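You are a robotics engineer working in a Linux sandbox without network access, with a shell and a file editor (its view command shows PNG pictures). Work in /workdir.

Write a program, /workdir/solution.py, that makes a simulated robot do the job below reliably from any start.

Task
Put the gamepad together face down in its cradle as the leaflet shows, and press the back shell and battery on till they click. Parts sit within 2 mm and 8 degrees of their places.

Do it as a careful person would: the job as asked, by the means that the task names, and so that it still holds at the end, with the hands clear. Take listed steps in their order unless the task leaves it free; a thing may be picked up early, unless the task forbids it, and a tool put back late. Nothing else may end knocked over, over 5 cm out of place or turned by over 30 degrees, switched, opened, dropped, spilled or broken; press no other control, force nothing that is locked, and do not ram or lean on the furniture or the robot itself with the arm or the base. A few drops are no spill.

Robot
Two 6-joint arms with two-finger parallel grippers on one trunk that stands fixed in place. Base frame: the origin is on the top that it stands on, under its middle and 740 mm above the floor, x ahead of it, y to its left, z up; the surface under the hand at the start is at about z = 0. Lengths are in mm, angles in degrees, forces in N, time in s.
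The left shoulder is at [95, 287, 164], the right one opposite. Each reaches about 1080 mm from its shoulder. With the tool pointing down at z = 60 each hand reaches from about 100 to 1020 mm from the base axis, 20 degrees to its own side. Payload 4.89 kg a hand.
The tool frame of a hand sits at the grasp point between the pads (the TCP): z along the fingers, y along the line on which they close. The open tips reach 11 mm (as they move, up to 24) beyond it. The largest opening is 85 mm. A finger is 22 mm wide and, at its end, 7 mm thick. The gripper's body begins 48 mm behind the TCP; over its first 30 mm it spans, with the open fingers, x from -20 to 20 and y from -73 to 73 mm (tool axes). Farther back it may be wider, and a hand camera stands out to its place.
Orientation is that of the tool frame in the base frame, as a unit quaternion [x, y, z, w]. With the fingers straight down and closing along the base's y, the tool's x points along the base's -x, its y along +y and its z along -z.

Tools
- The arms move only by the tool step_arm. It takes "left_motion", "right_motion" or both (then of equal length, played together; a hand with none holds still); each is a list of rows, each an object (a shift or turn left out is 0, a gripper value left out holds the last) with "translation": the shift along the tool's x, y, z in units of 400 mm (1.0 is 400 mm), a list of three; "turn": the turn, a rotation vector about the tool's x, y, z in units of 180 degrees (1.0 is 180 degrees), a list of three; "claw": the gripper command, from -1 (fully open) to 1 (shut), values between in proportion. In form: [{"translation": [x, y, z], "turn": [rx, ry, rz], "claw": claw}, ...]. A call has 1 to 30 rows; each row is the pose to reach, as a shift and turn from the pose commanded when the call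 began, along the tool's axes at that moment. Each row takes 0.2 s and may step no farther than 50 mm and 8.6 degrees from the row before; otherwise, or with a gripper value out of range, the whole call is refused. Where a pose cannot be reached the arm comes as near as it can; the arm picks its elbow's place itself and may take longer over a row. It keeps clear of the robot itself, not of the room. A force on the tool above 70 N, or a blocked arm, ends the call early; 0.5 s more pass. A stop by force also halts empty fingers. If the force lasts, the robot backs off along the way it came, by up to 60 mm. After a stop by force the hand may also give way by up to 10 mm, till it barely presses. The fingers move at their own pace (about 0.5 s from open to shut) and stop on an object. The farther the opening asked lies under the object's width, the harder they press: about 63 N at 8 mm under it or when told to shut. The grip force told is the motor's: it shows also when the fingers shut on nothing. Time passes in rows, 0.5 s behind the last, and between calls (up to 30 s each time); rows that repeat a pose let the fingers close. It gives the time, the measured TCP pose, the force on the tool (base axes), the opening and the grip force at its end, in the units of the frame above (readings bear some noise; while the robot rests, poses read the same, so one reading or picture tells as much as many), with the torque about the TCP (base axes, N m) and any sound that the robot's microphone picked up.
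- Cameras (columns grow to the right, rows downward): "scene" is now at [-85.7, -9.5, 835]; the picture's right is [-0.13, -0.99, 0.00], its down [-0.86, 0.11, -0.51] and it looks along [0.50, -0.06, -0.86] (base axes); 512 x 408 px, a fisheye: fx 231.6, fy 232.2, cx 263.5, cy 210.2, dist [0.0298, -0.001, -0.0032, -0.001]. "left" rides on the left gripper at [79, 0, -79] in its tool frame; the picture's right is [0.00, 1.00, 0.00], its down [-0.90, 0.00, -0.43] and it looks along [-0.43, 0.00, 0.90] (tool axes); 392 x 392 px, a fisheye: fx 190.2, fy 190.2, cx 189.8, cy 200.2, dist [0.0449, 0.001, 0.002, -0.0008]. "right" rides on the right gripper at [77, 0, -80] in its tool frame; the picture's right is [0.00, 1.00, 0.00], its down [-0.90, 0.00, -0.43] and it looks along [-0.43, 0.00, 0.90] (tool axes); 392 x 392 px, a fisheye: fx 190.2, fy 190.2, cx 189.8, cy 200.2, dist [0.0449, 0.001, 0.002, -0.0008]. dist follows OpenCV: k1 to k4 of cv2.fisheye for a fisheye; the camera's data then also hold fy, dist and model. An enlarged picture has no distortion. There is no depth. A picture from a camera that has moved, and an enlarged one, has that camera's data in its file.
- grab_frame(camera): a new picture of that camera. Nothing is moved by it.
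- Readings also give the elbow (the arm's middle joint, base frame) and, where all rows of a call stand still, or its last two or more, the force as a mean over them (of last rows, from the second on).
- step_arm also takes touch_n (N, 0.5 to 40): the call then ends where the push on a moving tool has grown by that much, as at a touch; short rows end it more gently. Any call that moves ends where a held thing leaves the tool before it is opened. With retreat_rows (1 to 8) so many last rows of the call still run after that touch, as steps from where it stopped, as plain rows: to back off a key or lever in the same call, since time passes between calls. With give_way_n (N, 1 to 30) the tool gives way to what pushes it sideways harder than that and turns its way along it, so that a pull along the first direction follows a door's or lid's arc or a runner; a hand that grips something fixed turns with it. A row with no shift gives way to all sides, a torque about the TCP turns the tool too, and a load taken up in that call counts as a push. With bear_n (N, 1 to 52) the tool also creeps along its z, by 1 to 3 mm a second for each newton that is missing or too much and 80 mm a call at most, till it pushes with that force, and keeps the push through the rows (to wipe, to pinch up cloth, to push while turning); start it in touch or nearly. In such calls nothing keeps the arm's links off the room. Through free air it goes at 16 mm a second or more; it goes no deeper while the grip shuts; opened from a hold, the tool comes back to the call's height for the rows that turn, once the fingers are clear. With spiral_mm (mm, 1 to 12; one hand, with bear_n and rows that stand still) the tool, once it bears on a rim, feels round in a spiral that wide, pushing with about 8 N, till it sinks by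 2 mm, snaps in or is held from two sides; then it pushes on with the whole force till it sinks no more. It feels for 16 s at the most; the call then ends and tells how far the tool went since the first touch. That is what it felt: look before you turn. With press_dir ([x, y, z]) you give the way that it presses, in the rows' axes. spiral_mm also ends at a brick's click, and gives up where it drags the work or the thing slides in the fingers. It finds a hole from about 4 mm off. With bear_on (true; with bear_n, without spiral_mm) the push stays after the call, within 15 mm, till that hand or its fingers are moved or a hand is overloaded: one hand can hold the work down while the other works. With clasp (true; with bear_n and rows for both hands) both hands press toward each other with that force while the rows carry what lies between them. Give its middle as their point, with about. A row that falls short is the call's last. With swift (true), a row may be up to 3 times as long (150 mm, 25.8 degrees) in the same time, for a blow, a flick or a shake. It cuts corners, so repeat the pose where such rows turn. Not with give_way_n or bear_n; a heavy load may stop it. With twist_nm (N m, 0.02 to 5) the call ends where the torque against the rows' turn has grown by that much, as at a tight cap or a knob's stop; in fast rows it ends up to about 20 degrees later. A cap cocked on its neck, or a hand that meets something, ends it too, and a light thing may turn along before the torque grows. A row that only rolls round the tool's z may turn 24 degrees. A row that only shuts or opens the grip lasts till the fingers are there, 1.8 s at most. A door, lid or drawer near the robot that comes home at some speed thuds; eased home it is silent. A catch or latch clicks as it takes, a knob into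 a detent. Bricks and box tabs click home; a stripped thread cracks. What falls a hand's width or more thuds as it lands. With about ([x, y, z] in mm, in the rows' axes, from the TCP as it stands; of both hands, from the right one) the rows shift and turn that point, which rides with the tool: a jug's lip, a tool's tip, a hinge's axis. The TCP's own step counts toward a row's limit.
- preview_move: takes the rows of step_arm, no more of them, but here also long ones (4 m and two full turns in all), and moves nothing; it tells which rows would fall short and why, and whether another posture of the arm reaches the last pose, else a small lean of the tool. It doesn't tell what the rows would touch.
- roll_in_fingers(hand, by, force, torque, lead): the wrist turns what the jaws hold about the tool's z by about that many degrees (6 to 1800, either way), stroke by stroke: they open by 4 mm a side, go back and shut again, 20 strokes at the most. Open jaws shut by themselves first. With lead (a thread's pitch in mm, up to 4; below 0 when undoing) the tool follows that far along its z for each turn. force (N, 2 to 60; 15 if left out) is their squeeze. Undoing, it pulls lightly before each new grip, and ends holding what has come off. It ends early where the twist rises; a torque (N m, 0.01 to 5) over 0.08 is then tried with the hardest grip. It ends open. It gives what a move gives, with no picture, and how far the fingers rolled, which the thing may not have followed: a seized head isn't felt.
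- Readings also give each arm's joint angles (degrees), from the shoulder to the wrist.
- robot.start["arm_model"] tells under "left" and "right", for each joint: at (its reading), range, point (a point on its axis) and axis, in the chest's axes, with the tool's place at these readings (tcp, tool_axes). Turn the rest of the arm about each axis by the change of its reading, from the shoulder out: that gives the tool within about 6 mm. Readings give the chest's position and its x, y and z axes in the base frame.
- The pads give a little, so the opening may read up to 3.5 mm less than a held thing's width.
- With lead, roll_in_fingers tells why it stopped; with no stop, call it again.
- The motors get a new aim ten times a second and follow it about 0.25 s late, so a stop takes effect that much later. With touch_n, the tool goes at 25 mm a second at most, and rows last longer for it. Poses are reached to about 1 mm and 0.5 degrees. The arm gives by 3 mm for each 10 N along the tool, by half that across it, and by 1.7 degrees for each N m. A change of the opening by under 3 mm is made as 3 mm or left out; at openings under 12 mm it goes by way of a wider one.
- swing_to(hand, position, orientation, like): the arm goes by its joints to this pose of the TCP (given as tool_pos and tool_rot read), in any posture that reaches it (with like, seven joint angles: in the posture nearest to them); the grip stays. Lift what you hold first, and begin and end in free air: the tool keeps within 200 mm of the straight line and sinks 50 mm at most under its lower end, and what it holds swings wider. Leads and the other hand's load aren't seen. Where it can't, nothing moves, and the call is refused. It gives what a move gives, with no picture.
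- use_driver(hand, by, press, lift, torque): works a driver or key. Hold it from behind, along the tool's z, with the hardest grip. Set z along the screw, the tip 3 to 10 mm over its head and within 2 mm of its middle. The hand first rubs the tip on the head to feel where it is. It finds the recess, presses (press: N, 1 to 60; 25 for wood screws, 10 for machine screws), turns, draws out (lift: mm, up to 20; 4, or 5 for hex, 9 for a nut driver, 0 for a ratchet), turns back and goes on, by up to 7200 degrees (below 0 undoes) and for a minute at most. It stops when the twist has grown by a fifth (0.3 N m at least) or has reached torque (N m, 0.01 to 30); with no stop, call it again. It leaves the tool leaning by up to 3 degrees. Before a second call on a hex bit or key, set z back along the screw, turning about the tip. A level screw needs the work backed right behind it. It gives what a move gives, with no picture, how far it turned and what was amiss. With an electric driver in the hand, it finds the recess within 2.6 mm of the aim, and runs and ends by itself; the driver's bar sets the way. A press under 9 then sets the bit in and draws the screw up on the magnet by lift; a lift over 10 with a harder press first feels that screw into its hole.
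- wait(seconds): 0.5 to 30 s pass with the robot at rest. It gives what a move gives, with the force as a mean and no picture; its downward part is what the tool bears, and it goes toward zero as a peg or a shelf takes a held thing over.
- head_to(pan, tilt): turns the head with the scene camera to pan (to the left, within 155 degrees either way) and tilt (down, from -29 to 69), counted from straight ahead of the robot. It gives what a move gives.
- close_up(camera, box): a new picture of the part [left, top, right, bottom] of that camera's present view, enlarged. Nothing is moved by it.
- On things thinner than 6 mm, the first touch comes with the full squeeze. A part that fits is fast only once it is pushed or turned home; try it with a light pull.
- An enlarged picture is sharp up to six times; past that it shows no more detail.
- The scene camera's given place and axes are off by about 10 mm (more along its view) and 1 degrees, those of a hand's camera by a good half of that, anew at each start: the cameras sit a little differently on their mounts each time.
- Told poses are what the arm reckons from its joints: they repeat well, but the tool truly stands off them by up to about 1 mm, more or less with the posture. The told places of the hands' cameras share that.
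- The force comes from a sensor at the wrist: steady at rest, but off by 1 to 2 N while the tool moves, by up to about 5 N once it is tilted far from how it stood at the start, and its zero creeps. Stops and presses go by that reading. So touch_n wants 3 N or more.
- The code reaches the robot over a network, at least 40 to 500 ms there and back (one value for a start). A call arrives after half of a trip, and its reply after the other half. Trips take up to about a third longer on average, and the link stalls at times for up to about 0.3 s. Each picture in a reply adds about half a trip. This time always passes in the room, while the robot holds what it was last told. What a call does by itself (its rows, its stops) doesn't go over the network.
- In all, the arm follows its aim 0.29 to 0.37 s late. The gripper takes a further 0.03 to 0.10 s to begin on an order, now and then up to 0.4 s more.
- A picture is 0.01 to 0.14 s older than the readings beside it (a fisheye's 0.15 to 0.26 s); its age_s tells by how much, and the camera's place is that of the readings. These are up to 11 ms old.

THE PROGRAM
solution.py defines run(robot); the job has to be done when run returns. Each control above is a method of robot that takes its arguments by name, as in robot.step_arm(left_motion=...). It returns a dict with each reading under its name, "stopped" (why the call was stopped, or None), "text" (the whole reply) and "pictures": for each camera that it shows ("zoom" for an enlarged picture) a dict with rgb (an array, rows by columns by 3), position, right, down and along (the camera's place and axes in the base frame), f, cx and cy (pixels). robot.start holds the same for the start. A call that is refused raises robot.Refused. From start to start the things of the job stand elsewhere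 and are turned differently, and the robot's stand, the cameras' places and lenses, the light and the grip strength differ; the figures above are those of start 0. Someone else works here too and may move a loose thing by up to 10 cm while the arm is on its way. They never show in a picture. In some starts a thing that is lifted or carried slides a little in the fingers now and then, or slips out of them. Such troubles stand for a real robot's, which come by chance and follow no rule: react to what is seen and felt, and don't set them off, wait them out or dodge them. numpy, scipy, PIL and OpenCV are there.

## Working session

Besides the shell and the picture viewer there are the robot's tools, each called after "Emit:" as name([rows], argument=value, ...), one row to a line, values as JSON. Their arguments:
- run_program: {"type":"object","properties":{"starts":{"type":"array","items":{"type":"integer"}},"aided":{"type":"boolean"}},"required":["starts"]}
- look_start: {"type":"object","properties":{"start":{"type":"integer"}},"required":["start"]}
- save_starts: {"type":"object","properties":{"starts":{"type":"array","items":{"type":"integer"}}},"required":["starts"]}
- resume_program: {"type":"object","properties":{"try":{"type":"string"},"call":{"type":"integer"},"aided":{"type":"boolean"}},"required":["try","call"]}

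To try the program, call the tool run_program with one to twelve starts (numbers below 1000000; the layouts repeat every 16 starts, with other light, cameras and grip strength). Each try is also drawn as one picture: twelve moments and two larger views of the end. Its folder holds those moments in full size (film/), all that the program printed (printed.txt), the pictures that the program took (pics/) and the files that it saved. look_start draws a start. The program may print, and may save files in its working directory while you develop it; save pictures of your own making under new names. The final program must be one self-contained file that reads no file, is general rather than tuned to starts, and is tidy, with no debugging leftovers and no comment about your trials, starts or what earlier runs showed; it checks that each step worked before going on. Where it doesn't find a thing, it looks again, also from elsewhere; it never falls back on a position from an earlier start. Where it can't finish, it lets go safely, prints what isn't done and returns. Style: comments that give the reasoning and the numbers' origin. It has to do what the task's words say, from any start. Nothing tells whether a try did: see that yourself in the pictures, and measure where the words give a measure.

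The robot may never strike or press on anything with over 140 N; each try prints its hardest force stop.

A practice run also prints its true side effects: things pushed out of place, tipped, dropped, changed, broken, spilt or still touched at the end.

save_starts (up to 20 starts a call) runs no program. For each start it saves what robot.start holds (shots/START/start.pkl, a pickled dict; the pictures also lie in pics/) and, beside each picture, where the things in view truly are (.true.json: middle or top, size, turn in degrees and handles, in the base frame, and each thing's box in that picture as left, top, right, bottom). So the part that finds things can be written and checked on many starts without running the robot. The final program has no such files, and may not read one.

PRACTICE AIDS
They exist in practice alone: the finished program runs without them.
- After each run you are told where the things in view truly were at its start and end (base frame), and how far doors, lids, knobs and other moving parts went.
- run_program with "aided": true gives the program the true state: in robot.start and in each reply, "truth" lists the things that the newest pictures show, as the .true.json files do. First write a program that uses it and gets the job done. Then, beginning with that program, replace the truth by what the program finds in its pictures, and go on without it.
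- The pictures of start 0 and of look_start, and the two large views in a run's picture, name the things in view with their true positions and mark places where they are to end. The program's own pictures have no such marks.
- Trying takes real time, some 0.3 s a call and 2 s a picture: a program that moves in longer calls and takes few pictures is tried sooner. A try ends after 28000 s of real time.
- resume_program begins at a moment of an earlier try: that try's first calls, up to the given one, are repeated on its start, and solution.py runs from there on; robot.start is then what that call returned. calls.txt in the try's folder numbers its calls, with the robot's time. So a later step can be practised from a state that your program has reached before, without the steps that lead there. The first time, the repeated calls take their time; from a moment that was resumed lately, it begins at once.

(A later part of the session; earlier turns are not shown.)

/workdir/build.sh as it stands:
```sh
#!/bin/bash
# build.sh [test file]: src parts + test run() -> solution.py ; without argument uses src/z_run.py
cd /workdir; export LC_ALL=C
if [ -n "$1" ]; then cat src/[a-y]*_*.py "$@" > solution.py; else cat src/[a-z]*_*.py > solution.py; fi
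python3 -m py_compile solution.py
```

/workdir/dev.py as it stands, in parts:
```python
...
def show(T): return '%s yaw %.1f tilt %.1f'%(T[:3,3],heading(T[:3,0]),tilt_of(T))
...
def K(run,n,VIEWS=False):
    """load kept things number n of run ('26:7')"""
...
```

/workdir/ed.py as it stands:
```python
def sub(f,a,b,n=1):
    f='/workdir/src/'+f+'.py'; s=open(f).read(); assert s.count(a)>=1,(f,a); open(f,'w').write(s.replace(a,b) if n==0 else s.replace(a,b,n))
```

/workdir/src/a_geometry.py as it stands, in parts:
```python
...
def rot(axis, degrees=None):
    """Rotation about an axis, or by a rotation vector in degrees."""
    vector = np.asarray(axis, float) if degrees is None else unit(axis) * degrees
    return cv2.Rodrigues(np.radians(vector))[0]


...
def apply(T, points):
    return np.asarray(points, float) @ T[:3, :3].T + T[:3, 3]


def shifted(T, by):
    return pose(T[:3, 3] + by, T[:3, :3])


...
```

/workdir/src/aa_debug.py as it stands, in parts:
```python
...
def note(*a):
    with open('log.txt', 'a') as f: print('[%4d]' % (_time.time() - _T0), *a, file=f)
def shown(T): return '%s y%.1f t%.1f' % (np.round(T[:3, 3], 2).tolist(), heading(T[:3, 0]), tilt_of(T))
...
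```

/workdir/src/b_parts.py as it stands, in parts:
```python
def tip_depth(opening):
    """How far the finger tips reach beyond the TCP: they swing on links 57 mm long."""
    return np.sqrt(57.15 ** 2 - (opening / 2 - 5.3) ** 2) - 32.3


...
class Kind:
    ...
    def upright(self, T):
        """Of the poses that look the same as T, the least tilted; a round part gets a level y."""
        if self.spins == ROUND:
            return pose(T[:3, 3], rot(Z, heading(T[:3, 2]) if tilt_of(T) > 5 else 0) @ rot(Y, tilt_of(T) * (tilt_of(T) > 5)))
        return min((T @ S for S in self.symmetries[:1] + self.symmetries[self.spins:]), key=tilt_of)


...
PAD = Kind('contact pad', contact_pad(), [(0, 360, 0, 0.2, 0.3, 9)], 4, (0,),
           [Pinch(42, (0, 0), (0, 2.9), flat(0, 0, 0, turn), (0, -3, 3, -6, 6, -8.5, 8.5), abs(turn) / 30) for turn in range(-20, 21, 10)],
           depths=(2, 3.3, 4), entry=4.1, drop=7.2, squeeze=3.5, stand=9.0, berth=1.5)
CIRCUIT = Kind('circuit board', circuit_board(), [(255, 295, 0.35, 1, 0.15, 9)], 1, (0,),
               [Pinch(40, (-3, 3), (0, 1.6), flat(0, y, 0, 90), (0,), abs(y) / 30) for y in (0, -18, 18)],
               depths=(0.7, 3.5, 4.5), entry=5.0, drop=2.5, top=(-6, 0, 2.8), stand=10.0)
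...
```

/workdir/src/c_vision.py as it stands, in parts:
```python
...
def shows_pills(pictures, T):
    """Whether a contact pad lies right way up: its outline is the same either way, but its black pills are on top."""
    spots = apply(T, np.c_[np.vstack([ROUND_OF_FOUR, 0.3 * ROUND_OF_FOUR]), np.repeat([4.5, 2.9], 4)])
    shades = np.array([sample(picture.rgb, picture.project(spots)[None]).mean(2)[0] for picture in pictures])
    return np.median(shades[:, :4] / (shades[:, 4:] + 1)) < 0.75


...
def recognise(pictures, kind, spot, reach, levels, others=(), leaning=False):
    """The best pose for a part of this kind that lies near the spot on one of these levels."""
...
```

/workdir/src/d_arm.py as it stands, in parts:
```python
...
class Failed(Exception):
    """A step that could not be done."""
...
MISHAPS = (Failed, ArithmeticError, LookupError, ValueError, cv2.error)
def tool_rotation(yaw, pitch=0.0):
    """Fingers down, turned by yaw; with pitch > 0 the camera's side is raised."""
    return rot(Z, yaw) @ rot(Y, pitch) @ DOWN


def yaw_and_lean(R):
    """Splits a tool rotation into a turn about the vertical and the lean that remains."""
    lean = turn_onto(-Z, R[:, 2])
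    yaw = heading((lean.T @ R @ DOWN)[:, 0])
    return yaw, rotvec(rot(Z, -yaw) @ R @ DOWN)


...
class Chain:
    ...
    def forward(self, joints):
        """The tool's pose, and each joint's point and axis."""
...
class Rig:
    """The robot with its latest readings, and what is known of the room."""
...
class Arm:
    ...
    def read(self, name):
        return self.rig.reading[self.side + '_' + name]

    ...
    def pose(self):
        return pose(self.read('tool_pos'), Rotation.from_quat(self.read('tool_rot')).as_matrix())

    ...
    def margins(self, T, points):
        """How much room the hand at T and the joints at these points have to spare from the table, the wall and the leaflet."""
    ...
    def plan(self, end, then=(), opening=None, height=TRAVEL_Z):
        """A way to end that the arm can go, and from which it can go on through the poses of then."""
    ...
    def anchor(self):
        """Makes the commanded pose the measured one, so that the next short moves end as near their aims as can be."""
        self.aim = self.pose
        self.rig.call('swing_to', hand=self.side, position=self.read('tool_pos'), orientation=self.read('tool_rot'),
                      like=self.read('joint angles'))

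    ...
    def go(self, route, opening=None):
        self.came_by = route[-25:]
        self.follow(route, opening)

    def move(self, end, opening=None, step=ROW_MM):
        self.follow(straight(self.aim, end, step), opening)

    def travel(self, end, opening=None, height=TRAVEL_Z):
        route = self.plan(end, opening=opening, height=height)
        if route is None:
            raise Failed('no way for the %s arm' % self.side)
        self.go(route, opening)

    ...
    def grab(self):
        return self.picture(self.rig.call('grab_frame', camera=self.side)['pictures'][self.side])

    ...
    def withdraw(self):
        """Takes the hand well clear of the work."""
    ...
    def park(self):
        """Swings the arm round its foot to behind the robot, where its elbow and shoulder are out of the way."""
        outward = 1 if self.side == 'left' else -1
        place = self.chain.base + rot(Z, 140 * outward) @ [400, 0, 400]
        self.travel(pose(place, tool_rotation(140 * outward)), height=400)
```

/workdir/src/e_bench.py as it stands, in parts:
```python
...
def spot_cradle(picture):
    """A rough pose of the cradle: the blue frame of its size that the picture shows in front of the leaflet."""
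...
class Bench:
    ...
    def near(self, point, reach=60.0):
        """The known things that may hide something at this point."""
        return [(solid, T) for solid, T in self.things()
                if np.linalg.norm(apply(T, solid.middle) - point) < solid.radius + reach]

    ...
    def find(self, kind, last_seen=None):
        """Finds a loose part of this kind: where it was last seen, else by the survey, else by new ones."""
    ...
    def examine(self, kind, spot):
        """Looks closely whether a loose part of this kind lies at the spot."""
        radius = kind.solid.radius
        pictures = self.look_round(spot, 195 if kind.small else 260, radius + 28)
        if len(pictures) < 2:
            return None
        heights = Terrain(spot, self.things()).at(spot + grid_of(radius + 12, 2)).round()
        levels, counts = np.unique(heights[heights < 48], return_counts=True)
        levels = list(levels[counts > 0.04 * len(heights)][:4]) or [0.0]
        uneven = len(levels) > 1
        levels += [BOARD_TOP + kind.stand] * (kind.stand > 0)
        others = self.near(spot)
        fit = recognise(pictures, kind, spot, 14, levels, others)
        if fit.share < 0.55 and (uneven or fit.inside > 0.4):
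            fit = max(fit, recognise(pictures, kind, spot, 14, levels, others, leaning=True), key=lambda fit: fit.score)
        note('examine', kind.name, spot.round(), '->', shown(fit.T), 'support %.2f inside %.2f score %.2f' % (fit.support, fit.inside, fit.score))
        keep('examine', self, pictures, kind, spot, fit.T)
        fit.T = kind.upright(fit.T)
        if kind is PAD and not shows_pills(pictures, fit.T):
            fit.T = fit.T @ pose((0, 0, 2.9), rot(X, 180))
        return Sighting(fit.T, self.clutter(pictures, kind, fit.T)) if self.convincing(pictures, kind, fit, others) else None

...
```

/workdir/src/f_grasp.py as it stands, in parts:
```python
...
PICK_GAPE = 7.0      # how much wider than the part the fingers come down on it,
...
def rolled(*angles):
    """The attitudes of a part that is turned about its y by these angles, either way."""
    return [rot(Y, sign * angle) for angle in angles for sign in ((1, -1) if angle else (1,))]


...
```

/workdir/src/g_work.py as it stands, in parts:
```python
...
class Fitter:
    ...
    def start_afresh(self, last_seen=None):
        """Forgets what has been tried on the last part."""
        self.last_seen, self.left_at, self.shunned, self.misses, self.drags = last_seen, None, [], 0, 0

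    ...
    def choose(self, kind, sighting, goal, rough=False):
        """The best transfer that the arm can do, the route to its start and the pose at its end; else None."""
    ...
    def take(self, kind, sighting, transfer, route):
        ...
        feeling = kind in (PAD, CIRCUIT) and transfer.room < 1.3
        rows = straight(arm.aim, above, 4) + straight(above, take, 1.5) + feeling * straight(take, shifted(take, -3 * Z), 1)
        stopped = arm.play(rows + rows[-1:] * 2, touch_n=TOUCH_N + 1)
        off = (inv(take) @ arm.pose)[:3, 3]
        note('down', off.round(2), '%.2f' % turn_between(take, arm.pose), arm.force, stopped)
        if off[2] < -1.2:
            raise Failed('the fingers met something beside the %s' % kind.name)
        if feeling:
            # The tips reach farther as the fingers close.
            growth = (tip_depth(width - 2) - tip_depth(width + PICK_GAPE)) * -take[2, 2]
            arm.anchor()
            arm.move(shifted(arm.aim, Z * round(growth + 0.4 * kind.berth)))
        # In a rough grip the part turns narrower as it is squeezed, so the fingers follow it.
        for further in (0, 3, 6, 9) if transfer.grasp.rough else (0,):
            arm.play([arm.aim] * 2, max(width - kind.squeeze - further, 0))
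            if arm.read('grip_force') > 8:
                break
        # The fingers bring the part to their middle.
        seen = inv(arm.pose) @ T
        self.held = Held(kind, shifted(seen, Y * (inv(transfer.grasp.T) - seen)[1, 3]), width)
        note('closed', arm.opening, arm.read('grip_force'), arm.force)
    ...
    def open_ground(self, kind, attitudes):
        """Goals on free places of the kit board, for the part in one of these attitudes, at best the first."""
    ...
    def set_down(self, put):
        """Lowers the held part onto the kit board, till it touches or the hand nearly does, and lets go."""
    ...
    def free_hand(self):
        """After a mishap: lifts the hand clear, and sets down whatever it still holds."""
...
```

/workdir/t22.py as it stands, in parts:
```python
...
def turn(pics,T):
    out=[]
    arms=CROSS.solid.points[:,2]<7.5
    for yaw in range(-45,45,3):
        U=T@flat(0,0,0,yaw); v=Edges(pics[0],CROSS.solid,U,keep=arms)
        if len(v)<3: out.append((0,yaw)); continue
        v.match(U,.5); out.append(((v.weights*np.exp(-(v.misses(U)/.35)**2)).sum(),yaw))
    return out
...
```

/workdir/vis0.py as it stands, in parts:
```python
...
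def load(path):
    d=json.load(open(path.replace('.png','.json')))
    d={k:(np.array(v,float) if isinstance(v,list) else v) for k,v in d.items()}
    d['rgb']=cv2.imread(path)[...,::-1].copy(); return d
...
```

```bash
cd /workdir && sed -n 271,530p src/g_work.py
```

```text
                return
            arm.move(shifted(seated, hover * Z), step=8)
            arm.anchor()
            seated = self.see_both(seat, True)
        raise Failed('the %s does not go in' % kind.name)

    def let_go(self, gape, away):
        arm = self.arm
        arm.play([arm.aim] * 2, self.held.width + gape)
        self.left_at = arm.pose @ self.held.T
        self.last_seen = apply(self.left_at, self.held.kind.solid.middle)
        self.held = None
        clear = shifted(arm.aim, away * 0.4)
        arm.follow(straight(arm.aim, clear, 4) + straight(clear, shifted(arm.aim, away), 10))

    # Checking and pressing home

    def see_in_seat(self, kind, seat):
        """Looks at the part that was just put in; gives its pose in the seat's frame, or None if it does not show there."""
        arm, bench, solid = self.arm, self.bench, kind.solid
        corners = apply(bench.shell @ seat, solid.corners)
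        pictures = [arm.zoom(apply(bench.shell, FACE.solid.corners), 12), arm.zoom(corners, 12)]
        keep('seat', self, pictures, kind, seat)
        if kind not in (FACE, BACK):
            self.see_gamepad(pictures, [(solid, bench.shell @ seat)])
        return self.off_seat(pictures[1:], kind, seat)

    def off_seat(self, pictures, kind, seat):
        bench, solid = self.bench, kind.solid
        place = bench.shell @ seat
        others = [(other, T) for other, T in bench.gamepad() if other is not solid] + [(CRADLE, bench.cradle)]
        # In its seat a part is held sideways, so what the picture shows as a shift is mostly height.
        ways = doubt((0.3, 0.3, 2.0), 2.0)
        fit = refit(pictures, solid, place, ways, others)
        tilts = [rot(bearing(azimuth, 90), 150 / solid.radius) for azimuth in range(0, 360, 60)]
        guesses = [nudged(shifted(place, 5 * Z), apply(place, solid.middle), np.r_[0, 0, 0, rotvec(R)]) for R in [np.eye(3)] + tilts]
        rough = search_pose(pictures, solid, guesses, grid_of(1, 1, range(-3, 6)), 1.0, others)
        raised = max((refit(pictures, solid, guess.T, 2 * ways, others) for guess in rough[:2]), key=lambda fit: fit.support)
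        if raised.support > fit.support + 0.05:
            fit = raised
        off = inv(place) @ fit.T
        note('CHECK', kind.name, off[:3, 3].round(2), rotvec(off[:3, :3]).round(1), 'support %.2f share %.2f' % (fit.support, fit.share), 'raised %.2f' % raised.support)
        return off if fit.support > 0.25 else None

    def press(self, point, force, leeway):
        """Presses on the point with the shut finger tips, harder and harder up to that force, till something snaps in."""
        arm, snaps = self.arm, self.rig.snaps
        self.set_tips_on(point, leeway)
        for push in np.linspace(0, force, int(np.ceil(force / 13)) + 1)[1:]:
            if self.rig.snaps == snaps:
                stopped = arm.play([arm.aim] * 4, bear_n=float(push))
                note('press', push, arm.pose[:3, 3] - point - tip_depth(0) * Z, arm.force, stopped)
        arm.lift_off()

    def set_tips_on(self, point, leeway):
        """Touches the point with the shut fingers, turned so that they keep off what stands beside it."""
        present = yaw_and_lean(self.arm.pose[:3, :3])[0]
        terrain = Terrain(point, self.bench.things()).widened(1.0)
        yaws = sorted(range(-180, 180, 15), key=lambda yaw: abs(wrap(yaw - present)) / 100 - min(
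            terrain.gaps(pose(point + tip_depth(0) * Z, tool_rotation(yaw))[None], hand_skin(0, 0))[0], 0) * 5)
        self.arm.touch_down(point, yaws, leeway)

    @staticmethod
    def sits(kind, off):
        """Whether a part that is so far off its seat is in it. The job allows 2 mm and 8 degrees; looking errs a little."""
        shift = apply(off, kind.solid.middle) - kind.solid.middle
        # The cross key's turn does not show, but it only gets down to its seat when turned right.
        turn = tilt_of(off) if kind is CROSS else turn_between(kind.nearest(off, np.eye(4)), np.eye(4))
        return np.linalg.norm(shift[:2]) < 1.4 and -2.5 < shift[2] < 1.3 + kind.proud and turn < min(6.0, 150 / kind.solid.radius)

    def settle(self, kind, seat):
        """Sees to it that the part just let go sits in its seat. Tells whether it does."""
        for attempt in range(3):
            off = self.see_in_seat(kind, seat)
            if off is None:
                return False
            if self.sits(kind, off):
                return True
            if attempt < 2:
                rise = max(apply(off, kind.top)[2] - kind.top[2], 0)
                self.press(apply(self.bench.shell @ seat, kind.top) + Z * rise / 2, 6.0, rise / 2 + 3)
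        return False

    def strays(self, steps):
        """Those of these parts that lie open to view, and from neither of two sides are seen to sit in their seats."""
        arm, bench = self.arm, self.bench
        terrain = Terrain(bench.shell[:3, 3], bench.gamepad())
        tops = [apply(bench.shell @ seat, kind.top) for kind, seat in steps]
        doubted = [step for step, top in zip(steps, tops) if step[0] is not FACE and terrain.at(top) < top[2] + 1]
        middle, looks = apply(bench.shell, FACE.solid.middle), 0
        for side in (180, 0, 270, 90):
            if doubted and looks < 2 and arm.look_from(middle, middle + 215 * bearing(side, 22)):
                halves = [arm.zoom(apply(bench.shell, FACE.solid.corners[FACE.solid.corners[:, 1] * sign > -20]), 5) for sign in (1, -1)]
                keep('strays', self, halves, doubted)
                self.see_gamepad(halves)
                offs = [self.off_seat([halves[int(seat[1, 3] < 0)]], kind, seat) for kind, seat in doubted]
                doubted = [step for step, off in zip(doubted, offs) if off is None or not self.sits(step[0], off)]
                looks += 1
                note('STRAYS', [kind.name for kind, _ in doubted])
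        return doubted if looks else []

    def click_home(self, kind, seat):
        """Presses the part on: catches take with up to 45 N, and 52 N is the most that the arm can bear on."""
        self.press(apply(self.bench.shell @ seat, kind.top) + Z * kind.proud / 2, 52.0, kind.proud / 2 + 3)

    # Parts that lie on their side, and mishaps

    def open_ground(self, kind, attitudes):
        """Goals on free places of the kit board, for the part in one of these attitudes, at best the first."""
        bench = self.bench
        # A pad that is to topple may fall a little farther, which lets the hand lean more.
        drop = 11.0 if kind is PAD and 30 < tilt_of(attitudes[0]) < 90 else 3.5 + kind.berth
        for spot in bench.free_spots():
            poses, costs = [], []
            for R, yaw, S in itertools.product(attitudes, range(0, 360, 30), kind.symmetries[:1] + kind.symmetries[kind.spins:]):
                poses.append(lying_at(kind.solid, rot(Z, yaw) @ R, spot, spot[2]) @ S)
                # A part on its side is next taken from where its top points, so that had best be toward the arm.
                away = (rot(Z, yaw) @ R @ Z) @ unit((spot - self.arm.chain.base) * [1, 1, 0])
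                costs.append(0.15 * abs(tilt_of(R) - tilt_of(attitudes[0])) + 2 * away * (tilt_of(R) > 30))
            yield Goal(poses, self.ground(kind, spot).raised(bench.loose_things()), drop, costs)

    def rearrange(self, kind, sighting):
        """Brings a part that cannot go straight in one step nearer to that.

        It is set down in the open: upright if one grip allows it, else on its side, else as it lies.
        Where its proper faces are out of reach, any grip has to do; where there is none, it is dragged out.
        """
        stages = [(rolled(0, 10), False), ([sighting.T[:3, :3]], False)]
        if kind.small and kind is not PAD:
            stages.append(([sighting.T[:3, :3]], True))
        if tilt_of(sighting.T) > 105:
            # A pad cannot rest on its side: turned past upright, it topples onto its back.
            stages.insert(1, (rolled(60, 65, 70, 75, 80) if kind is PAD else rolled(80, 90, 70, 100, 110), False))
        for attitudes, rough in stages:
            for goal in self.open_ground(kind, attitudes):
                choice = self.choose(kind, sighting, goal, rough)
                if choice:
                    transfer, route, put = choice
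                    self.take(kind, sighting, transfer, route)
                    self.set_down(put)
                    return
        self.drag(kind, sighting)

    def drag(self, kind, sighting):
        """Bears lightly on the part with the shut fingers, whose rubber holds it better than the table does, and moves it."""
        arm, middle = self.arm, apply(sighting.T, kind.solid.middle)
        move = roomier(kind, sighting, Terrain(middle, self.bench.things()))
        self.drags += 1
        if move is None or self.drags > 2:
            # Any stir may leave it lying better; each goes another way than those before.
            move = np.r_[10 * bearing(heading(OPEN_PLACE - middle) + 137 * (self.drags - 1), 90), 0, 0, 0]
        top = np.r_[middle[:2], apply(sighting.T, kind.solid.corners)[:, 2].max()]
        # A part that is no higher than the board is touched on its outer side.
        self.set_tips_on(top + unit(move[:3]) * 4 * (top[2] < self.bench.cradle[2, 3] + 1.5), 5)
        note('drag', move)
        arm.play([arm.aim] * 2 + dragged(arm.aim, middle, move), bear_n=4, touch_n=12)
        arm.lift_off()
        self.last_seen = middle + move[:3]

    def set_down(self, put):
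        """Lowers the held part onto the kit board, till it touches or the hand nearly does, and lets go."""
        arm, kind = self.arm, self.held.kind
        self.carry(shifted(put, 25 * Z))
        lowest = min(apply(arm.aim @ self.held.T, kind.solid.corners)[:, 2].min() + 3 - 3 * kind.berth,
                     apply(arm.aim, hand_skin(self.held.width, self.held.width))[:, 2].min() - 0.5 - kind.berth)
        self.lower(shifted(arm.aim, Z * (self.bench.cradle[2, 3] - lowest)), 9.0, 0.0)
        arm.move(shifted(arm.aim, 0.7 * Z))
        self.let_go(PICK_GAPE, -25 * arm.pose[:3, 2] + 15 * Z)

    def free_hand(self):
        """After a mishap: lifts the hand clear, and sets down whatever it still holds."""
        arm, held = self.arm, self.held
        if held:
            self.last_seen = apply(arm.pose @ held.T, held.kind.solid.middle)
            if not self.holding():
                arm.play([arm.aim] * 2, max(held.width, arm.opening) + RELEASE_GAPE)
                self.held = None
                self.last_seen[2] = Terrain(self.last_seen, self.bench.things()).at(self.last_seen) + held.kind.solid.middle[2]
        arm.play(straight(arm.aim, shifted(arm.aim, Z * max(0, CARRY_Z - arm.aim[2, 3])), 10))
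        if self.held:
            for goal in self.open_ground(held.kind, rolled(0)):
                for _, put in goal.options(Grasp(inv(held.T), held.width)):
                    if arm.can_stand(put) and arm.plan(shifted(put, 25 * Z), [put], height=CARRY_Z):
                        return self.set_down(put)
            raise Failed('there is no place to set the %s down' % held.kind.name)

    def bring(self, kind, seat):
        """Finds a part of this kind and does what it needs next.

        Tells whether it is then seen to be in. For a part that clips on, only its snap tells that.
        """
        bench = self.bench
        if self.misses == 3:
            # What three grips in a row have missed may only look like the part, so other spots come first.
            bench.passed_over.setdefault(kind, []).append(self.last_seen)
            self.last_seen, self.misses = None, 0
        sighting = bench.find(kind, self.last_seen)
        self.last_seen = apply(sighting.T, kind.solid.middle)
        place = bench.shell @ seat
        if not self.sits(kind, inv(place) @ sighting.T):
            if kind is CROSS and self.left_at is not None and distance(self.left_at, sighting.T) < 4 and tilt_of(sighting.T) < 10:
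                sighting.T = pose(sighting.T[:3, 3], levelled(self.left_at)[:3, :3])
            goal = Goal([place @ S for S in kind.symmetries], self.ground(kind, place[:3, 3]), kind.drop)
            choice = tilt_of(sighting.T) < 40 and self.choose(kind, sighting, goal)
            if not choice:
                self.rearrange(kind, sighting)
                return False
            transfer, route, put = choice
            self.take(kind, sighting, transfer, route)
            if kind is CROSS:
                self.see_arms()
                if not goal.options(Grasp(inv(self.held.T), self.held.width)):
                    raise Failed('as the cross key is turned, the fingers would meet the pins round its seat')
            self.put_in(seat, put)
            if not self.settle(kind, seat):
                return False
        if kind.proud:
            self.click_home(kind, seat)
        return not kind.proud

    def fit(self, kind, seat, last_seen=None):
        """Brings a part of this kind into its seat (in the face shell's frame), trying again after mishaps."""
        self.start_afresh(last_seen)
        note('=====', kind.name, 't', self.rig.reading['t'])
        snaps, done = self.rig.snaps, False
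        # A part that lies badly takes up to five rounds; the others are for mishaps.
        for attempt in range(20):
            try:
                done = self.bring(kind, seat)
            except Lost:
                raise
            except MISHAPS as trouble:
                print('%s: %s' % (kind.name, trouble))
                note('TROUBLE', trouble if isinstance(trouble, Failed) else _tb.format_exc())
                self.free_hand()
            if done or kind.proud and self.rig.snaps > snaps:
                self.bench.fitted.append((kind.solid, seat))
                return
        raise Failed('the %s could not be put in' % kind.name)

    def refit_strays(self, steps):
        """Before these parts are covered, sees to it that none has been knocked out of its seat."""
        bench = self.bench
        for kind, seat in self.strays(steps):
            print('%s: it is no longer seen in its seat' % kind.name)
            bench.fitted = [(solid, T) for solid, T in bench.fitted if T is not seat]
            self.fit(kind, seat, apply(bench.shell @ seat, kind.solid.middle))

    def let_go_safely(self):
        """Sets down what the hand holds: on a free place, else right where it is."""
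        try:
            self.free_hand()
        except Failed:
            if self.held:
                arm = self.arm
                arm.play(straight(arm.aim, shifted(arm.aim, -Z * (arm.aim[2, 3] - 15)), 4), touch_n=TOUCH_N)
                self.let_go(PICK_GAPE, 50 * Z)
```

View /workdir/v/a.png

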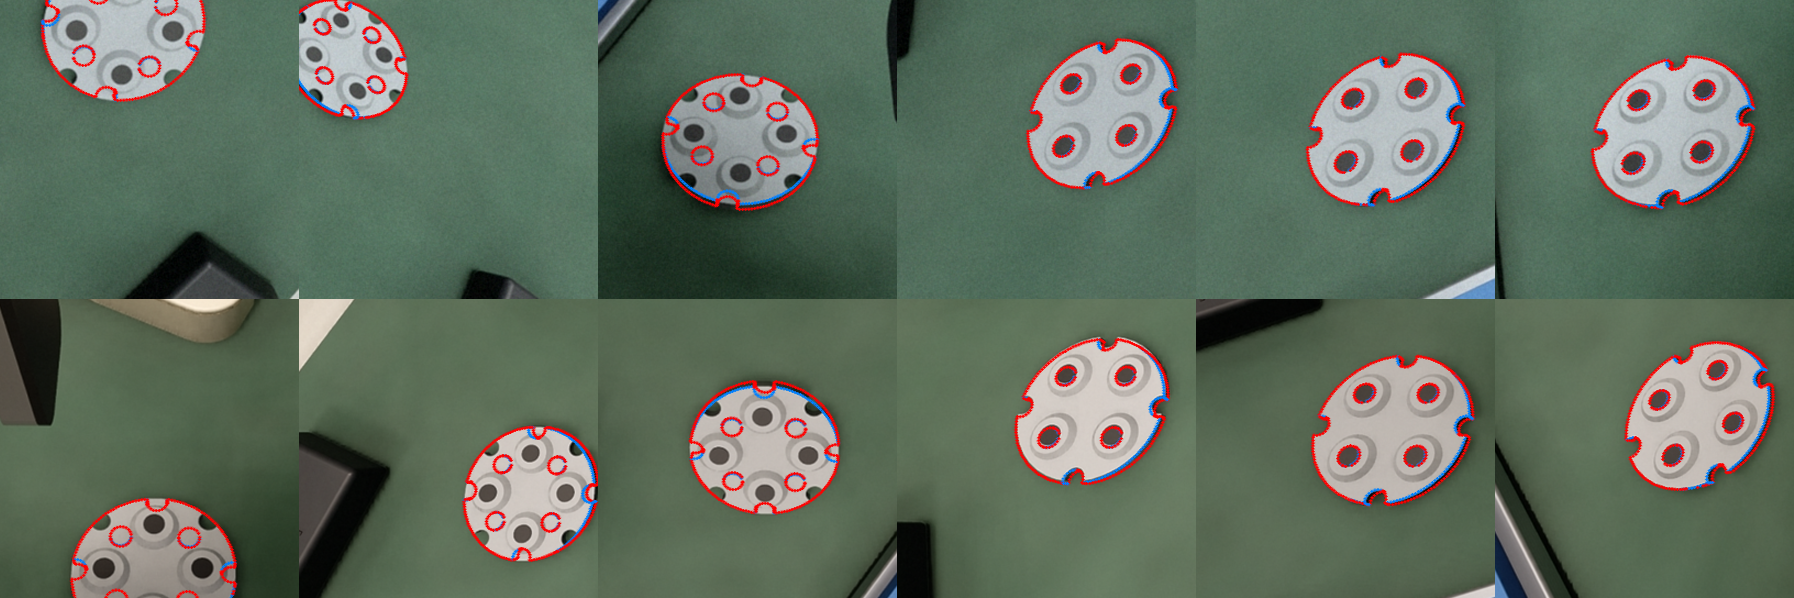

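```bash
cd /workdir && cat t52.py t_flip.py dev.py t51.py; grep -n "examine\|share\|pills\|TROUBLE\|down\|closed" runs/042_start36/log.txt | tail -60
```

```text
exec(open('dev.py').read())
ims=[]
for r,n in (('42:36',12),('42:36',19),('42:40',19),('42:40',26)):
    b,pics,kind,spot,T=K(r,n)[:5] if False else K(r,n)
    print(show(T))
    ims+=[draw(p,[(kind.solid,T)],s=1.1,g=1.0,others=b.near(spot),crop=60) for p in pics]
save('a',tile(ims,6))


def run(robot):
    np.set_printoptions(suppress=True, precision=2); note('start')
    rig = Rig(robot); rig.left.park(); f = Fitter(rig); b = f.bench
    flat_picks = 0
    for i in range(13):
        try:
            s = b.find(PAD, f.last_seen); f.last_seen = apply(s.T, PAD.solid.middle)
            print(i, shown(s.T)); note('#####', i, shown(s.T))
            if tilt_of(s.T) > 90:
                f.rearrange(PAD, s); flat_picks = 0
                continue
            on_post = s.T[2, 3] > 15
            if not on_post and flat_picks == 1:
                # back onto a post is not possible: try the flip from the ground
                pass
            wanted = rolled(0) if not on_post and flat_picks == 0 else rolled(120, 115, 110, 105, 100)
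            flat_picks += 1
            for spot in b.free_spots():
                poses = [lying_at(PAD.solid, rot(Z, y) @ R, spot, spot[2]) for R in wanted for y in range(0, 360, 30)]
                costs = [0.15 * abs(tilt_of(R) - tilt_of(wanted[0])) for R in wanted for y in range(0, 360, 30)]
                choice = f.choose(PAD, s, Goal(poses, f.ground(PAD, spot).raised(b.loose_things()), 11.0 if len(wanted) > 1 else 5.0, costs))
                if choice:
                    t, route, put = choice
                    f.take(PAD, s, t, route); f.set_down(put); break
            else:
                print('no choice')
        except Lost:
            break
        except MISHAPS as trouble:
            print('trouble', trouble); note('TROUBLE', _tb.format_exc()); f.free_hand()
    rig.right.withdraw()
import pickle,glob,time
import numpy as np
np.set_printoptions(precision=2,suppress=True,linewidth=170)
for f in sorted(glob.glob('/workdir/src/[a-y]*_*.py')): exec(compile(open(f).read(),f,'exec'))
def P(d):
    p=Picture(d,pose(d['position'],np.stack([d['right'],d['down'],d['along']],1)))
    if 'tool' in d: p.tool=pose(*d['tool']); p.opening=d.get('w',85)
    return p
def draw(p,items,s=2,g=1.0,crop=None,others=()):
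    im=cv2.resize((255*(p.rgb/255.)**(1/g)).astype(np.uint8),None,fx=s,fy=s,interpolation=cv2.INTER_CUBIC)
    for solid,T in items:
        e=Edges(p,solid,T,others)
        if not len(e): continue
        for q,o in zip(p.project(apply(T,e.points)),e.outline):
            cv2.circle(im,tuple(np.round(((q+.5)*s-.5)*8).astype(int)),8,(255,0,0) if o else (0,128,255),-1,cv2.LINE_AA,3)
    if crop: c=int(crop*s); im=im[c:-c,c:-c]
    return im[::-1,::-1]
def save(n,im): cv2.imwrite('/workdir/v/'+n+'.png',np.ascontiguousarray(im[...,::-1]))
def tile(ims,n):
    h=max(i.shape[0] for i in ims); w=max(i.shape[1] for i in ims)
    ims=[np.pad(i,((0,h-i.shape[0]),(0,w-i.shape[1]),(0,0))) for i in ims]; ims+=[ims[0]*0]*(-len(ims)%n)
    return np.vstack([np.hstack(ims[i:i+n]) for i in range(0,len(ims),n)])
def show(T): return '%s yaw %.1f tilt %.1f'%(T[:3,3],heading(T[:3,0]),tilt_of(T))
def dims(pics,solid,Ts,reaches=(1.5,1,.6,.4),groups=None,minn=12):
    """per edge group: shift (dx,dy,dz) and growth"""
    import copy
    if not isinstance(Ts,list): Ts=[Ts]*len(pics)
    for g in np.unique(solid.group):
        if g%3==2 or (groups and g not in groups): continue
        V=[(Edges(p,solid,T,keep=solid.group==g),T) for p,T in zip(pics,Ts)]; V=[(v,T) for v,T in V if len(v)>2]
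        if sum(len(v) for v,_ in V)<minn: continue
        x=np.zeros(4)
        def setp(x):
            for v,T in V: v.points=solid.points[v.index]+x[:3]+x[3]*solid.face_a[v.index]
        def mis(x): setp(x); return np.concatenate([v.misses(T) for v,T in V])
        for r in reaches:
            setp(x)
            for v,T in V: v.match(T,r)
            h=mis(x); J=np.array([mis(x+.01*e)-h for e in np.eye(4)]).T/.01; w=np.concatenate([v.weights for v,_ in V])
            x=x+robust_step(h,J,w,r,0.05)
        h=mis(x); q=solid.points[solid.group==g]
        sup=(w*np.exp(-(h/.2)**2)).mean()
        if sup>.15 and abs(x).max()>.17: print(' %s c%.0f,%.0f z%.1f s%.0fx%.0f -> %.1f %.1f %.1f g%.2f s%.1f'%('T' if g%3==0 else 'B',*((q.max(0)+q.min(0))/2)[:2],q[0,2],*np.ptp(q,axis=0)[:2],*x,sup))
def U(d):
    p=Picture(dict(rgb=cv2.imdecode(d['rgb'],1),f=d['f'][0],fy=d['f'][1],cx=d['centre'][0],cy=d['centre'][1],dist=d['dist'],model='fisheye' if d['dist'] is not None else ''),d['camera'])
    p.tool,p.opening,p.told=d['tool'],d['opening'],d['told']; return p
def Zp(run): return pickle.load(open(glob.glob('/workdir/runs/%03d_*/z.pkl'%run)[0],'rb'))
def Zs(run): return {int(f.split('start')[1].split('/')[0]):pickle.load(open(f,'rb')) for f in glob.glob('/workdir/runs/%03d_*/z.pkl'%run)}
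def white_of(v):
    px=np.vstack([U(d).rgb.reshape(-1,3) for d in v['survey'][:3]]).astype(float)
    px=px[(px.max(1)<250)&(px.min(1)>.6*px.max(1))]; b=px.sum(1); return np.median(px[b>np.percentile(b,60)],0)
def UW(ds,w):
    o=[U(d) for d in ds]
    for p in o: p.white=w
    return o
def kind_of(n):
    for k in [*BUTTONS.values()]:
        if n.split()[0]==k.name.split()[0]: return k
    for w,k in (('strip',STRIP),('cross',CROSS),('motor',MOTOR),('shoulder',KEY),('contact',PAD),('circuit',CIRCUIT),('face',FACE),('back',BACK),('battery',BATTERY)):
        if w in n: return k
import hashlib,os
_IDX={}; VIEWS=False
def rundir(r):
    r=str(r); a=r.split(':'); return glob.glob('/workdir/runs/%03d_*%s'%(int(a[0]),'start'+a[1] if len(a)>1 else ''))[0]
def pic_index(d):
    if d not in _IDX:
        f=d+'/index.pkl'
        if not os.path.exists(f): pickle.dump({hashlib.md5(np.ascontiguousarray(cv2.imread(p)[...,::-1]).tobytes()).hexdigest():p for p in glob.glob(d+'/pics/*.png')},open(f,'wb'))
        _IDX[d]=pickle.load(open(f,'rb'))
    return _IDX[d]
def K(run,n,VIEWS=False):
    """load kept things number n of run ('26:7')"""
    d=rundir(run); f=glob.glob(d+'/k%03d_*.pkl'%n)[0]; overs=[]
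    class L(pickle.Unpickler):
        def persistent_load(self,p):
            if p[0]=='name': return eval(p[1],globals())
            if p[0]=='over':
                o=Overhead.__new__(Overhead); overs.append((o,p)); return o
            _,h,cam,f,c,dist,tool,opening,white=p
            q=Picture(dict(rgb=cv2.imread(pic_index(d)[h])[...,::-1],f=f[0],fy=f[1],cx=c[0],cy=c[1],dist=dist,model='fisheye' if dist is not None else ''),cam)
            q.tool,q.opening,q.white=tool,opening,white; q.file=pic_index(d)[h][-13:]; return q
    t=L(open(f,'rb')).load()
    b=next((x for x in t if isinstance(x,Bench)),None) or next((x.bench for x in t if isinstance(x,Fitter)),None)
    for o,p in overs if VIEWS else []: o.__init__(p[1],p[2]+p[3]/2,p[3]//2,b.board)
    return t
def kept(run): print(' '.join(os.path.basename(f)[1:-4] for f in sorted(glob.glob(rundir(run)+'/k*.pkl'))))
exec(open('dev.py').read())
import sys
class R:
    Refused=Exception
    def __init__(s,n): s.start=pickle.load(open('shots/%d/start.pkl'%n,'rb'))
for n in [33]+list(range(16)):
    r=R(n); rig=Rig(r); a=rig.right
    print(n,a.pose[:3,3],yaw_and_lean(a.pose[:3,:3]),a.joints,rig.left.pose[:3,3])
r=R(33); rig=Rig(r); a=rig.right
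print(a.chain.solve(a.pose,a.joints), a.clear_of_room(a.pose,a.chain.solve(a.pose,a.joints)[1]))
end=pose((380,0,260),tool_rotation(0,10))
for route in a.routes(a.pose,end,260):
    j=a.joints
    for k,T in enumerate(route):
        s=a.chain.solve(T,j)
        if s is None or not a.clear_of_room(T,s[1]): print('fail',k,len(route),T[:3,3],s is None); break
        j=s[0]
11:[ 165] examine contact pad [365.  90.  32.] -> [350.64, 90.09, 11.8] y-0.9 t0.0 support 0.31 inside 0.98 score 0.53
12:[ 165]   share 0.58 sunk 0.00
15:[ 179] again [-1.1  -0.33 -0.61] turn 0.4 tilt 179.6 support 0.66 share 0.83 in 0.84
16:[ 182] down [-0.08  0.12 -0.02] 0.18 [-0.3 -1.3 -0.2] None
17:[ 185] closed 38.4 6.3 [-0.5 -0.8  0.6]
20:[ 223] examine contact pad [366.  90.  33.] -> [355.16, 107.53, 10.13] y65.5 t0.0 support 0.25 inside 0.94 score 0.44
21:[ 223]   share 0.51 sunk 0.29
24:[ 236] again [ 2.19 -1.    1.06] turn 0.6 tilt 179.5 support 0.36 share 0.51 in 0.82
25:[ 242] down [2.06 0.05 0.45] 0.16 [-0.6 -0.4 -0.4] stopped in row 21 (right hand): the force on the tool changed by as much as was asked; the commanded pose now lies on the row's line, as far along as the tool got
26:[ 250] closed 39.1 0.4 [-0.5 -0.2  0.2]
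28:[ 250] TROUBLE Traceback (most recent call last):
42:[ 270] examine contact pad [357. 106.  12.] -> [355.37, 107.15, 10.68] y30.1 t0.0 support 0.56 inside 0.95 score 0.73
43:[ 270]   share 0.80 sunk 0.00
46:[ 279] again [ 0.33  0.69 -1.29] turn 0.1 tilt 0.0 support 0.61 share 0.73 in 0.88
47:[ 285] down [0.01 0.19 0.59] 0.04 [-0.2  0.   0. ] stopped in row 18 (right hand): the force on the tool changed by as much as was asked; the commanded pose now lies on the row's line, as far along as the tool got
48:[ 297] closed 37.2 0.5 [-0.5 -0.5  5.7]
50:[ 297] TROUBLE Traceback (most recent call last):
52:    f.take(PAD, s, t, route); f.set_down(put); break
61:[ 310] examine contact pad [356. 108.  12.] -> [355.52, 107.94, 9.78] y30.0 t0.0 support 0.55 inside 0.91 score 0.84
62:[ 310]   share 0.76 sunk 0.00
64:[ 330] examine contact pad [356. 108.  12.] -> [355.5, 107.8, 10.14] y30.0 t0.0 support 0.55 inside 0.90 score 0.83
65:[ 330]   share 0.76 sunk 0.00
68:[ 340] again [-0.87  0.77 -0.74] turn 0.0 tilt 0.0 support 0.59 share 0.76 in 0.82
69:[ 347] down [ 1.83 -0.15 -1.42] 0.31 [-0.3 -1.3 -0.3] stopped in row 21 (right hand): the force on the tool changed by as much as was asked; the commanded pose now lies on the row's line, as far along as the tool got
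70:[ 347] TROUBLE Traceback (most recent call last):
72:    f.take(PAD, s, t, route); f.set_down(put); break
78:[ 360] examine contact pad [355. 108.  12.] -> [355.7, 107.81, 10.06] y29.9 t0.0 support 0.54 inside 0.91 score 0.82
79:[ 360]   share 0.76 sunk 0.00
82:[ 371] again [ 0.98 -1.82 -0.67] turn 0.1 tilt 0.0 support 0.46 share 0.56 in 0.77
83:[ 377] down [ 1.45  0.26 -1.75] 0.13 [-0.5 -0.2  0.3] stopped in row 21 (right hand): the force on the tool changed by as much as was asked; the commanded pose now lies on the row's line, as far along as the tool got
84:[ 377] TROUBLE Traceback (most recent call last):
86:    f.take(PAD, s, t, route); f.set_down(put); break
92:[ 389] examine contact pad [356. 108.  12.] -> [355.78, 107.51, 10.47] y30.0 t0.0 support 0.62 inside 0.94 score 0.84
93:[ 389]   share 0.81 sunk 0.00
96:[ 397] again [-0.47  0.16 -1.07] turn 0.0 tilt 0.0 support 0.67 share 0.82 in 0.97
97:[ 403] down [-1.78  0.53 -4.56] 0.19 [-0.6 -1.3  0.7] stopped in row 21 (right hand): the force on the tool changed by as much as was asked; the commanded pose now lies on the row's line, as far along as the tool got
98:[ 403] TROUBLE Traceback (most recent call last):
100:    f.take(PAD, s, t, route); f.set_down(put); break
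106:[ 417] examine contact pad [356. 108.  13.] -> [355.64, 107.58, 10.31] y30.0 t0.0 support 0.58 inside 0.94 score 0.80
107:[ 417]   share 0.79 sunk 0.00
110:[ 425] again [-0.58 -0.03 -0.91] turn 0.0 tilt 0.0 support 0.65 share 0.79 in 0.99
111:[ 431] down [-1.68  0.19 -2.75] 0.24 [ 0.5 -0.1  0.4] stopped in row 20 (right hand): the force on the tool changed by as much as was asked; the commanded pose now lies on the row's line, as far along as the tool got
112:[ 431] TROUBLE Traceback (most recent call last):
114:    f.take(PAD, s, t, route); f.set_down(put); break
120:[ 444] examine contact pad [356. 108.  13.] -> [355.42, 107.93, 9.85] y30.0 t0.0 support 0.56 inside 0.91 score 0.84
121:[ 444]   share 0.75 sunk 0.00
124:[ 455] again [-1.39 -1.5  -0.46] turn 0.1 tilt 0.0 support 0.53 share 0.70 in 0.78
125:[ 461] down [ 1.56 -0.28 -1.32] 0.16 [0.4 0.2 0.6] stopped in row 21 (right hand): the force on the tool changed by as much as was asked; the commanded pose now lies on the row's line, as far along as the tool got
126:[ 461] TROUBLE Traceback (most recent call last):
128:    f.take(PAD, s, t, route); f.set_down(put); break
134:[ 481] examine contact pad [355. 108.  12.] -> [355.74, 107.53, 10.09] y30.0 t0.0 support 0.49 inside 0.95 score 0.66
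135:[ 481]   share 0.80 sunk 0.00
138:[ 489] again [ 1.51  1.03 -0.69] turn 0.0 tilt 0.0 support 0.46 share 0.59 in 0.80
139:[ 495] down [ 1.8   0.54 -1.92] 0.17 [ 0.  -0.7  0.1] stopped in row 22 (right hand): the force on the tool changed by as much as was asked; the commanded pose now lies on the row's line, as far along as the tool got
140:[ 495] TROUBLE Traceback (most recent call last):
142:    f.take(PAD, s, t, route); f.set_down(put); break
148:[ 509] examine contact pad [356. 108.  12.] -> [355.53, 107.92, 9.85] y30.0 t0.0 support 0.55 inside 0.93 score 0.82
149:[ 509]   share 0.76 sunk 0.00
151:[ 538] examine contact pad [356. 108.  12.] -> [355.63, 107.86, 9.8] y30.0 t0.0 support 0.58 inside 0.91 score 0.87
152:[ 538]   share 0.73 sunk 0.00
```

```bash
cd /workdir && python3 - <<'E'
from ed import sub
sub('e_bench', """        fit = recognise(pictures, kind, spot, 14, levels, others)
        if fit.share < 0.55 and""", """        fit = recognise(pictures, kind, spot, 14, levels, others)
        if np.linalg.norm((apply(fit.T, kind.solid.middle) - spot)[:2]) > 12:
            # From the search's rim a fit may slide onto the part's outline without finding its turn.
            spot = apply(fit.T, kind.solid.middle)
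            fit = max(fit, recognise(pictures, kind, spot, 8, levels, others), key=lambda fit: fit.score)
        if fit.share < 0.55 and""")
sub('g_work', """            # The tips reach farther as the fingers close.
            growth = (tip_depth(width - 2) - tip_depth(width + PICK_GAPE)) * -take[2, 2]
            arm.anchor()
            arm.move(shifted(arm.aim, Z * round(growth + 0.4 * kind.berth)))
""", """            # After a touch the hand gives way by about as much as the tips reach farther in closing.
            # For a pad it rises another millimetre, unless that has just missed.
            arm.anchor()
            arm.move(shifted(arm.aim, Z * min(kind.berth, self.misses % 2)))
""")
E
cat > t51.py <<'E'
exec(open('dev.py').read())
import sys
class R:
    class Refused(Exception): pass
    def __init__(s,n): s.start=pickle.load(open('shots/%d/start.pkl'%n,'rb'))
    def preview_move(s,**k): return {'text':'every row is in reach'}
for n in sorted(int(d.split('/')[1]) for d in glob.glob('shots/*') if d.split('/')[1].isdigit()):
    r=R(n); rig=Rig(r); a=rig.right; l=rig.left
    place = l.chain.base + rot(Z, 140) @ [400, 0, 400]
    p=l.plan(pose(place, tool_rotation(140)), height=400)
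    q=a.plan(pose((380,0,260),tool_rotation(0,10)),height=260)
    print(n,a.pose[:3,3].round(),round(yaw_and_lean(a.pose[:3,:3])[0]),l.pose[:3,3].round(),p and len(p),q and len(q), a.margins(a.pose,a.chain.forward(a.joints)[1]).round(), l.margins(l.pose,l.chain.forward(l.joints)[1]).round())
E
python3 t51.py
cat > t53.py <<'E'
exec(open('dev.py').read())
for r,n in (('42:36',12),('42:40',19)):
    b,pics,kind,spot,T=K(r,n)
    others=b.near(spot)
    fit=recognise(pics,kind,spot,14,[10.,19.],others); print(show(fit.T),fit.score)
    spot=apply(fit.T,kind.solid.middle)
    fit=recognise(pics,kind,spot,8,[10.,19.],others); print(show(fit.T),fit.score,shows_pills(pics,kind.upright(fit.T)))
E
python3 t53.py
```

```text
0 [553. -91. 346.] 0 [525. 404. 256.] 33 6 [389.  72. 339. 133. 170.] [297. 726. 834. 103. 139.]
1 [ 555. -335.  294.] 0 [554.  84. 257.] 50 10 [336.   4.  95.  98. 134.] [299. 539. 514.  75. 110.]
2 [ 549. -116.  295.] 0 [499. 375. 306.] 32 6 [337.  64. 314. 105. 141.] [348. 719. 805. 161. 197.]
3 [383.  64. 313.] 0 [452. 485. 285.] 26 3 [355.  91. 494. 282. 319.] [327. 692. 915. 196. 232.]
4 [561.   4. 301.] 0 [434. 490. 272.] 27 5 [343. 113. 434.  96. 132.] [314. 683. 920. 205. 241.]
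5 [ 549. -116.  295.] 0 [521. 290. 256.] 37 6 [337.  64. 314. 105. 140.] [298. 730. 720. 108. 144.]
6 [ 552. -289.  340.] 0 [547. 234. 257.] 41 9 [381.  40. 141. 131. 167.] [299. 689. 664.  82. 118.]
7 [557. -72. 268.] 0 [603. 537. 332.] 34 6 [310.  81. 358.  79. 115.] [374. 765. 967.  75. 139.]
8 [558. -57. 348.] 0 [571. 477. 328.] 33 6 [391.  85. 373. 130. 166.] [370. 742. 907. 104. 139.]
9 [ 535. -167.  349.] 0 [638. 306. 264.] 44 7 [391.  49. 263. 153. 189.] [306. 733. 736.  -4.  71.]
10 [ 541. -148.  252.] 0 [636. 368. 282.] 40 7 [294.  56. 282.  85. 121.] [324. 742. 798.   9.  89.]
11 [ 584. -289.  308.] 0 [495. 265. 354.] 35 10 [350.  40. 141.  78. 115.] [396. 720. 695. 197. 233.]
12 [557. -70. 282.] 0 [587. 468. 322.] 34 6 [325.  81. 360.  89. 125.] [365. 746. 898.  84. 130.]
13 [ 547. -124.  347.] 0 [654. 331. 302.] 43 6 [388.  61. 306. 139. 175.] [344. 738. 761.  22. 109.]
14 [ 501. -252.  321.] 0 [523. 204. 346.] 39 8 [363.  39. 178. 169. 205.] [388. 659. 634. 164. 200.]
15 [ 513. -228.  282.] 0 [661. 313. 293.] 44 7 [323.  40. 202. 133. 168.] [335. 735. 743.  13. 100.]
33 [ 649. -445.  274.] 0 [538. 159. 330.] 43 15 [315. -86. -15.  -6.  80.] [373. 614. 589. 138. 175.]
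35 [474.  24. 322.] 0 [497. 552. 261.] 29 3 [364.  97. 454. 197. 233.] [303. 729. 982. 135. 171.]
36 [389.  11. 354.] 0 [430. 566. 326.] 23 3 [395.  61. 441. 303. 339.] [367. 689. 996. 243. 279.]
43 [ 631. -249.  285.] 0 [623. 316. 295.] 41 10 [327.  48. 181.  17.  92.] [337. 734. 746.  31. 102.]
46 [ 473. -301.  306.] 0 [578. 220. 257.] 44 9 [349.  31. 129. 188. 224.] [298. 675. 650.  51.  87.]
49 [ 593. -308.  316.] 0 [548. 120. 337.] 46 10 [358.  24. 122.  74. 123.] [380. 575. 550. 132. 169.]
51 [388.   5. 344.] 0 [526. 582. 322.] 29 3 [386.  57. 435. 297. 332.] [ 365.  746. 1012.  146.  182.]
52 [468.  82. 326.] 0 [418. 494. 308.] 26 4 [368. 129. 512. 206. 241.] [350. 671. 924. 244. 279.]
54 [ 509. -236.  289.] 0 [588. 219. 250.] 44 8 [331.  40. 194. 141. 176.] [291. 674. 649.  36.  72.]
59 [ 600. -247.  300.] 0 [638. 326. 269.] 43 9 [342.  46. 183.  57. 107.] [311. 736. 756.  -1.  76.]
62 [ 622. -421.  292.] 0 [576. 162. 312.] 46 14 [335. -65.   9.  29. 100.] [355. 618. 592.  89. 125.]
65 [ 584. -375.  318.] 0 [568. 177. 299.] 44 12 [360. -28.  55.  85. 125.] [341. 632. 607.  89. 125.]
67 [475.   9. 338.] 0 [452. 462. 293.] 27 4 [380.  89. 439. 206. 243.] [335. 693. 892. 200. 236.]
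68 [473.  47. 295.] 0 [419. 498. 277.] 27 3 [336. 111. 477. 181. 216.] [319. 673. 928. 224. 259.]
70 [ 675. -405.  249.] 0 [522. 205. 267.] 41 15 [291. -56.  25. -31.  56.] [309. 660. 635. 114. 150.]
75 [ 659. -216.  262.] 0 [520. 210. 347.] 39 10 [304.  57. 214. -18.  69.] [389. 666. 640. 167. 203.]
81 [ 470. -307.  344.] 0 [553.  91. 285.] 49 10 [387.  26. 123. 215. 252.] [328. 545. 521.  94. 130.]
86 [ 579. -282.  294.] 0 [570. 252. 313.] 41 9 [336.  42. 148.  74. 110.] [355. 707. 682.  96. 132.]
91 [ 581. -228.  312.] 0 [578. 210. 295.] 43 9 [354.  47. 202.  83. 119.] [336. 665. 640.  76. 112.]
97 [ 464. -370.  280.] 0 [556.  75. 320.] 50 11 [322. -18.  60. 180. 215.] [362. 530. 505. 114. 150.]
102 [ 617. -388.  341.] 0 [573. 188. 339.] 43 13 [383. -40.  42.  66. 148.] [381. 643. 618. 109. 146.]
[357.35 101.83  17.71] yaw 28.7 tilt 0.0 0.26914987781634164
[355.17 107.52  10.25] yaw 30.2 tilt 0.0 0.7845215246171309 True
[357.18  38.51  16.59] yaw 30.2 tilt 0.0 0.14887210864982742
[355.15  42.67  10.1 ] yaw 30.0 tilt 0.0 0.719365039655715 True
```

```bash
cd /workdir && python3 - <<'E'
from ed import sub
sub('e_bench', """    for y in (0, -130, 130):
        arm.travel(pose((380, y, 260), tool_rotation(0, 10)), 85, height=260)
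        T = spot_cradle(arm.grab())
""", """    for x, y in ((380, 0), (380, -130), (380, 130), (300, 0)):
        route = arm.plan(pose((x, y, 260), tool_rotation(0, 10)), opening=85, height=260)
        if not route:
            continue
        arm.go(route, 85)
        T = spot_cradle(arm.grab())
""")
sub('d_arm', """        outward = 1 if self.side == 'left' else -1
        place = self.chain.base + rot(Z, 140 * outward) @ [400, 0, 400]
        self.travel(pose(place, tool_rotation(140 * outward)), height=400)
""", """        outward = 1 if self.side == 'left' else -1
        for azimuth, height in itertools.product((140 * outward, 120 * outward, 95 * outward), (400, 320)):
            route = self.plan(pose(self.chain.base + rot(Z, azimuth) @ [400, 0, height], tool_rotation(azimuth)), height=height)
            if route:
                return self.go(route)
        raise Failed('no way for the %s arm' % self.side)
""")
E
cat > t_flip.py <<'E'


def run(robot):
    np.set_printoptions(suppress=True, precision=2); note('start')
    rig = Rig(robot); rig.left.park(); f = Fitter(rig); b = f.bench
    for i in range(6):
        try:
            kind = PAD if i < 4 else CIRCUIT
            if i == 4: f.start_afresh()
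            s = b.find(kind, f.last_seen); f.last_seen = apply(s.T, kind.solid.middle)
            print(i, shown(s.T)); note('#####', i, shown(s.T))
            for goal in f.open_ground(kind, rolled(0)):
                choice = f.choose(kind, s, goal)
                if choice:
                    t, route, put = choice
                    f.take(kind, s, t, route); f.set_down(put); break
            else:
                print('no choice')
        except Lost:
            break
        except MISHAPS as trouble:
            print('trouble', trouble); note('TROUBLE', _tb.format_exc()); f.free_hand()
    rig.right.withdraw()
E
./build.sh t_flip.py && echo ok
```

```text
ok
```

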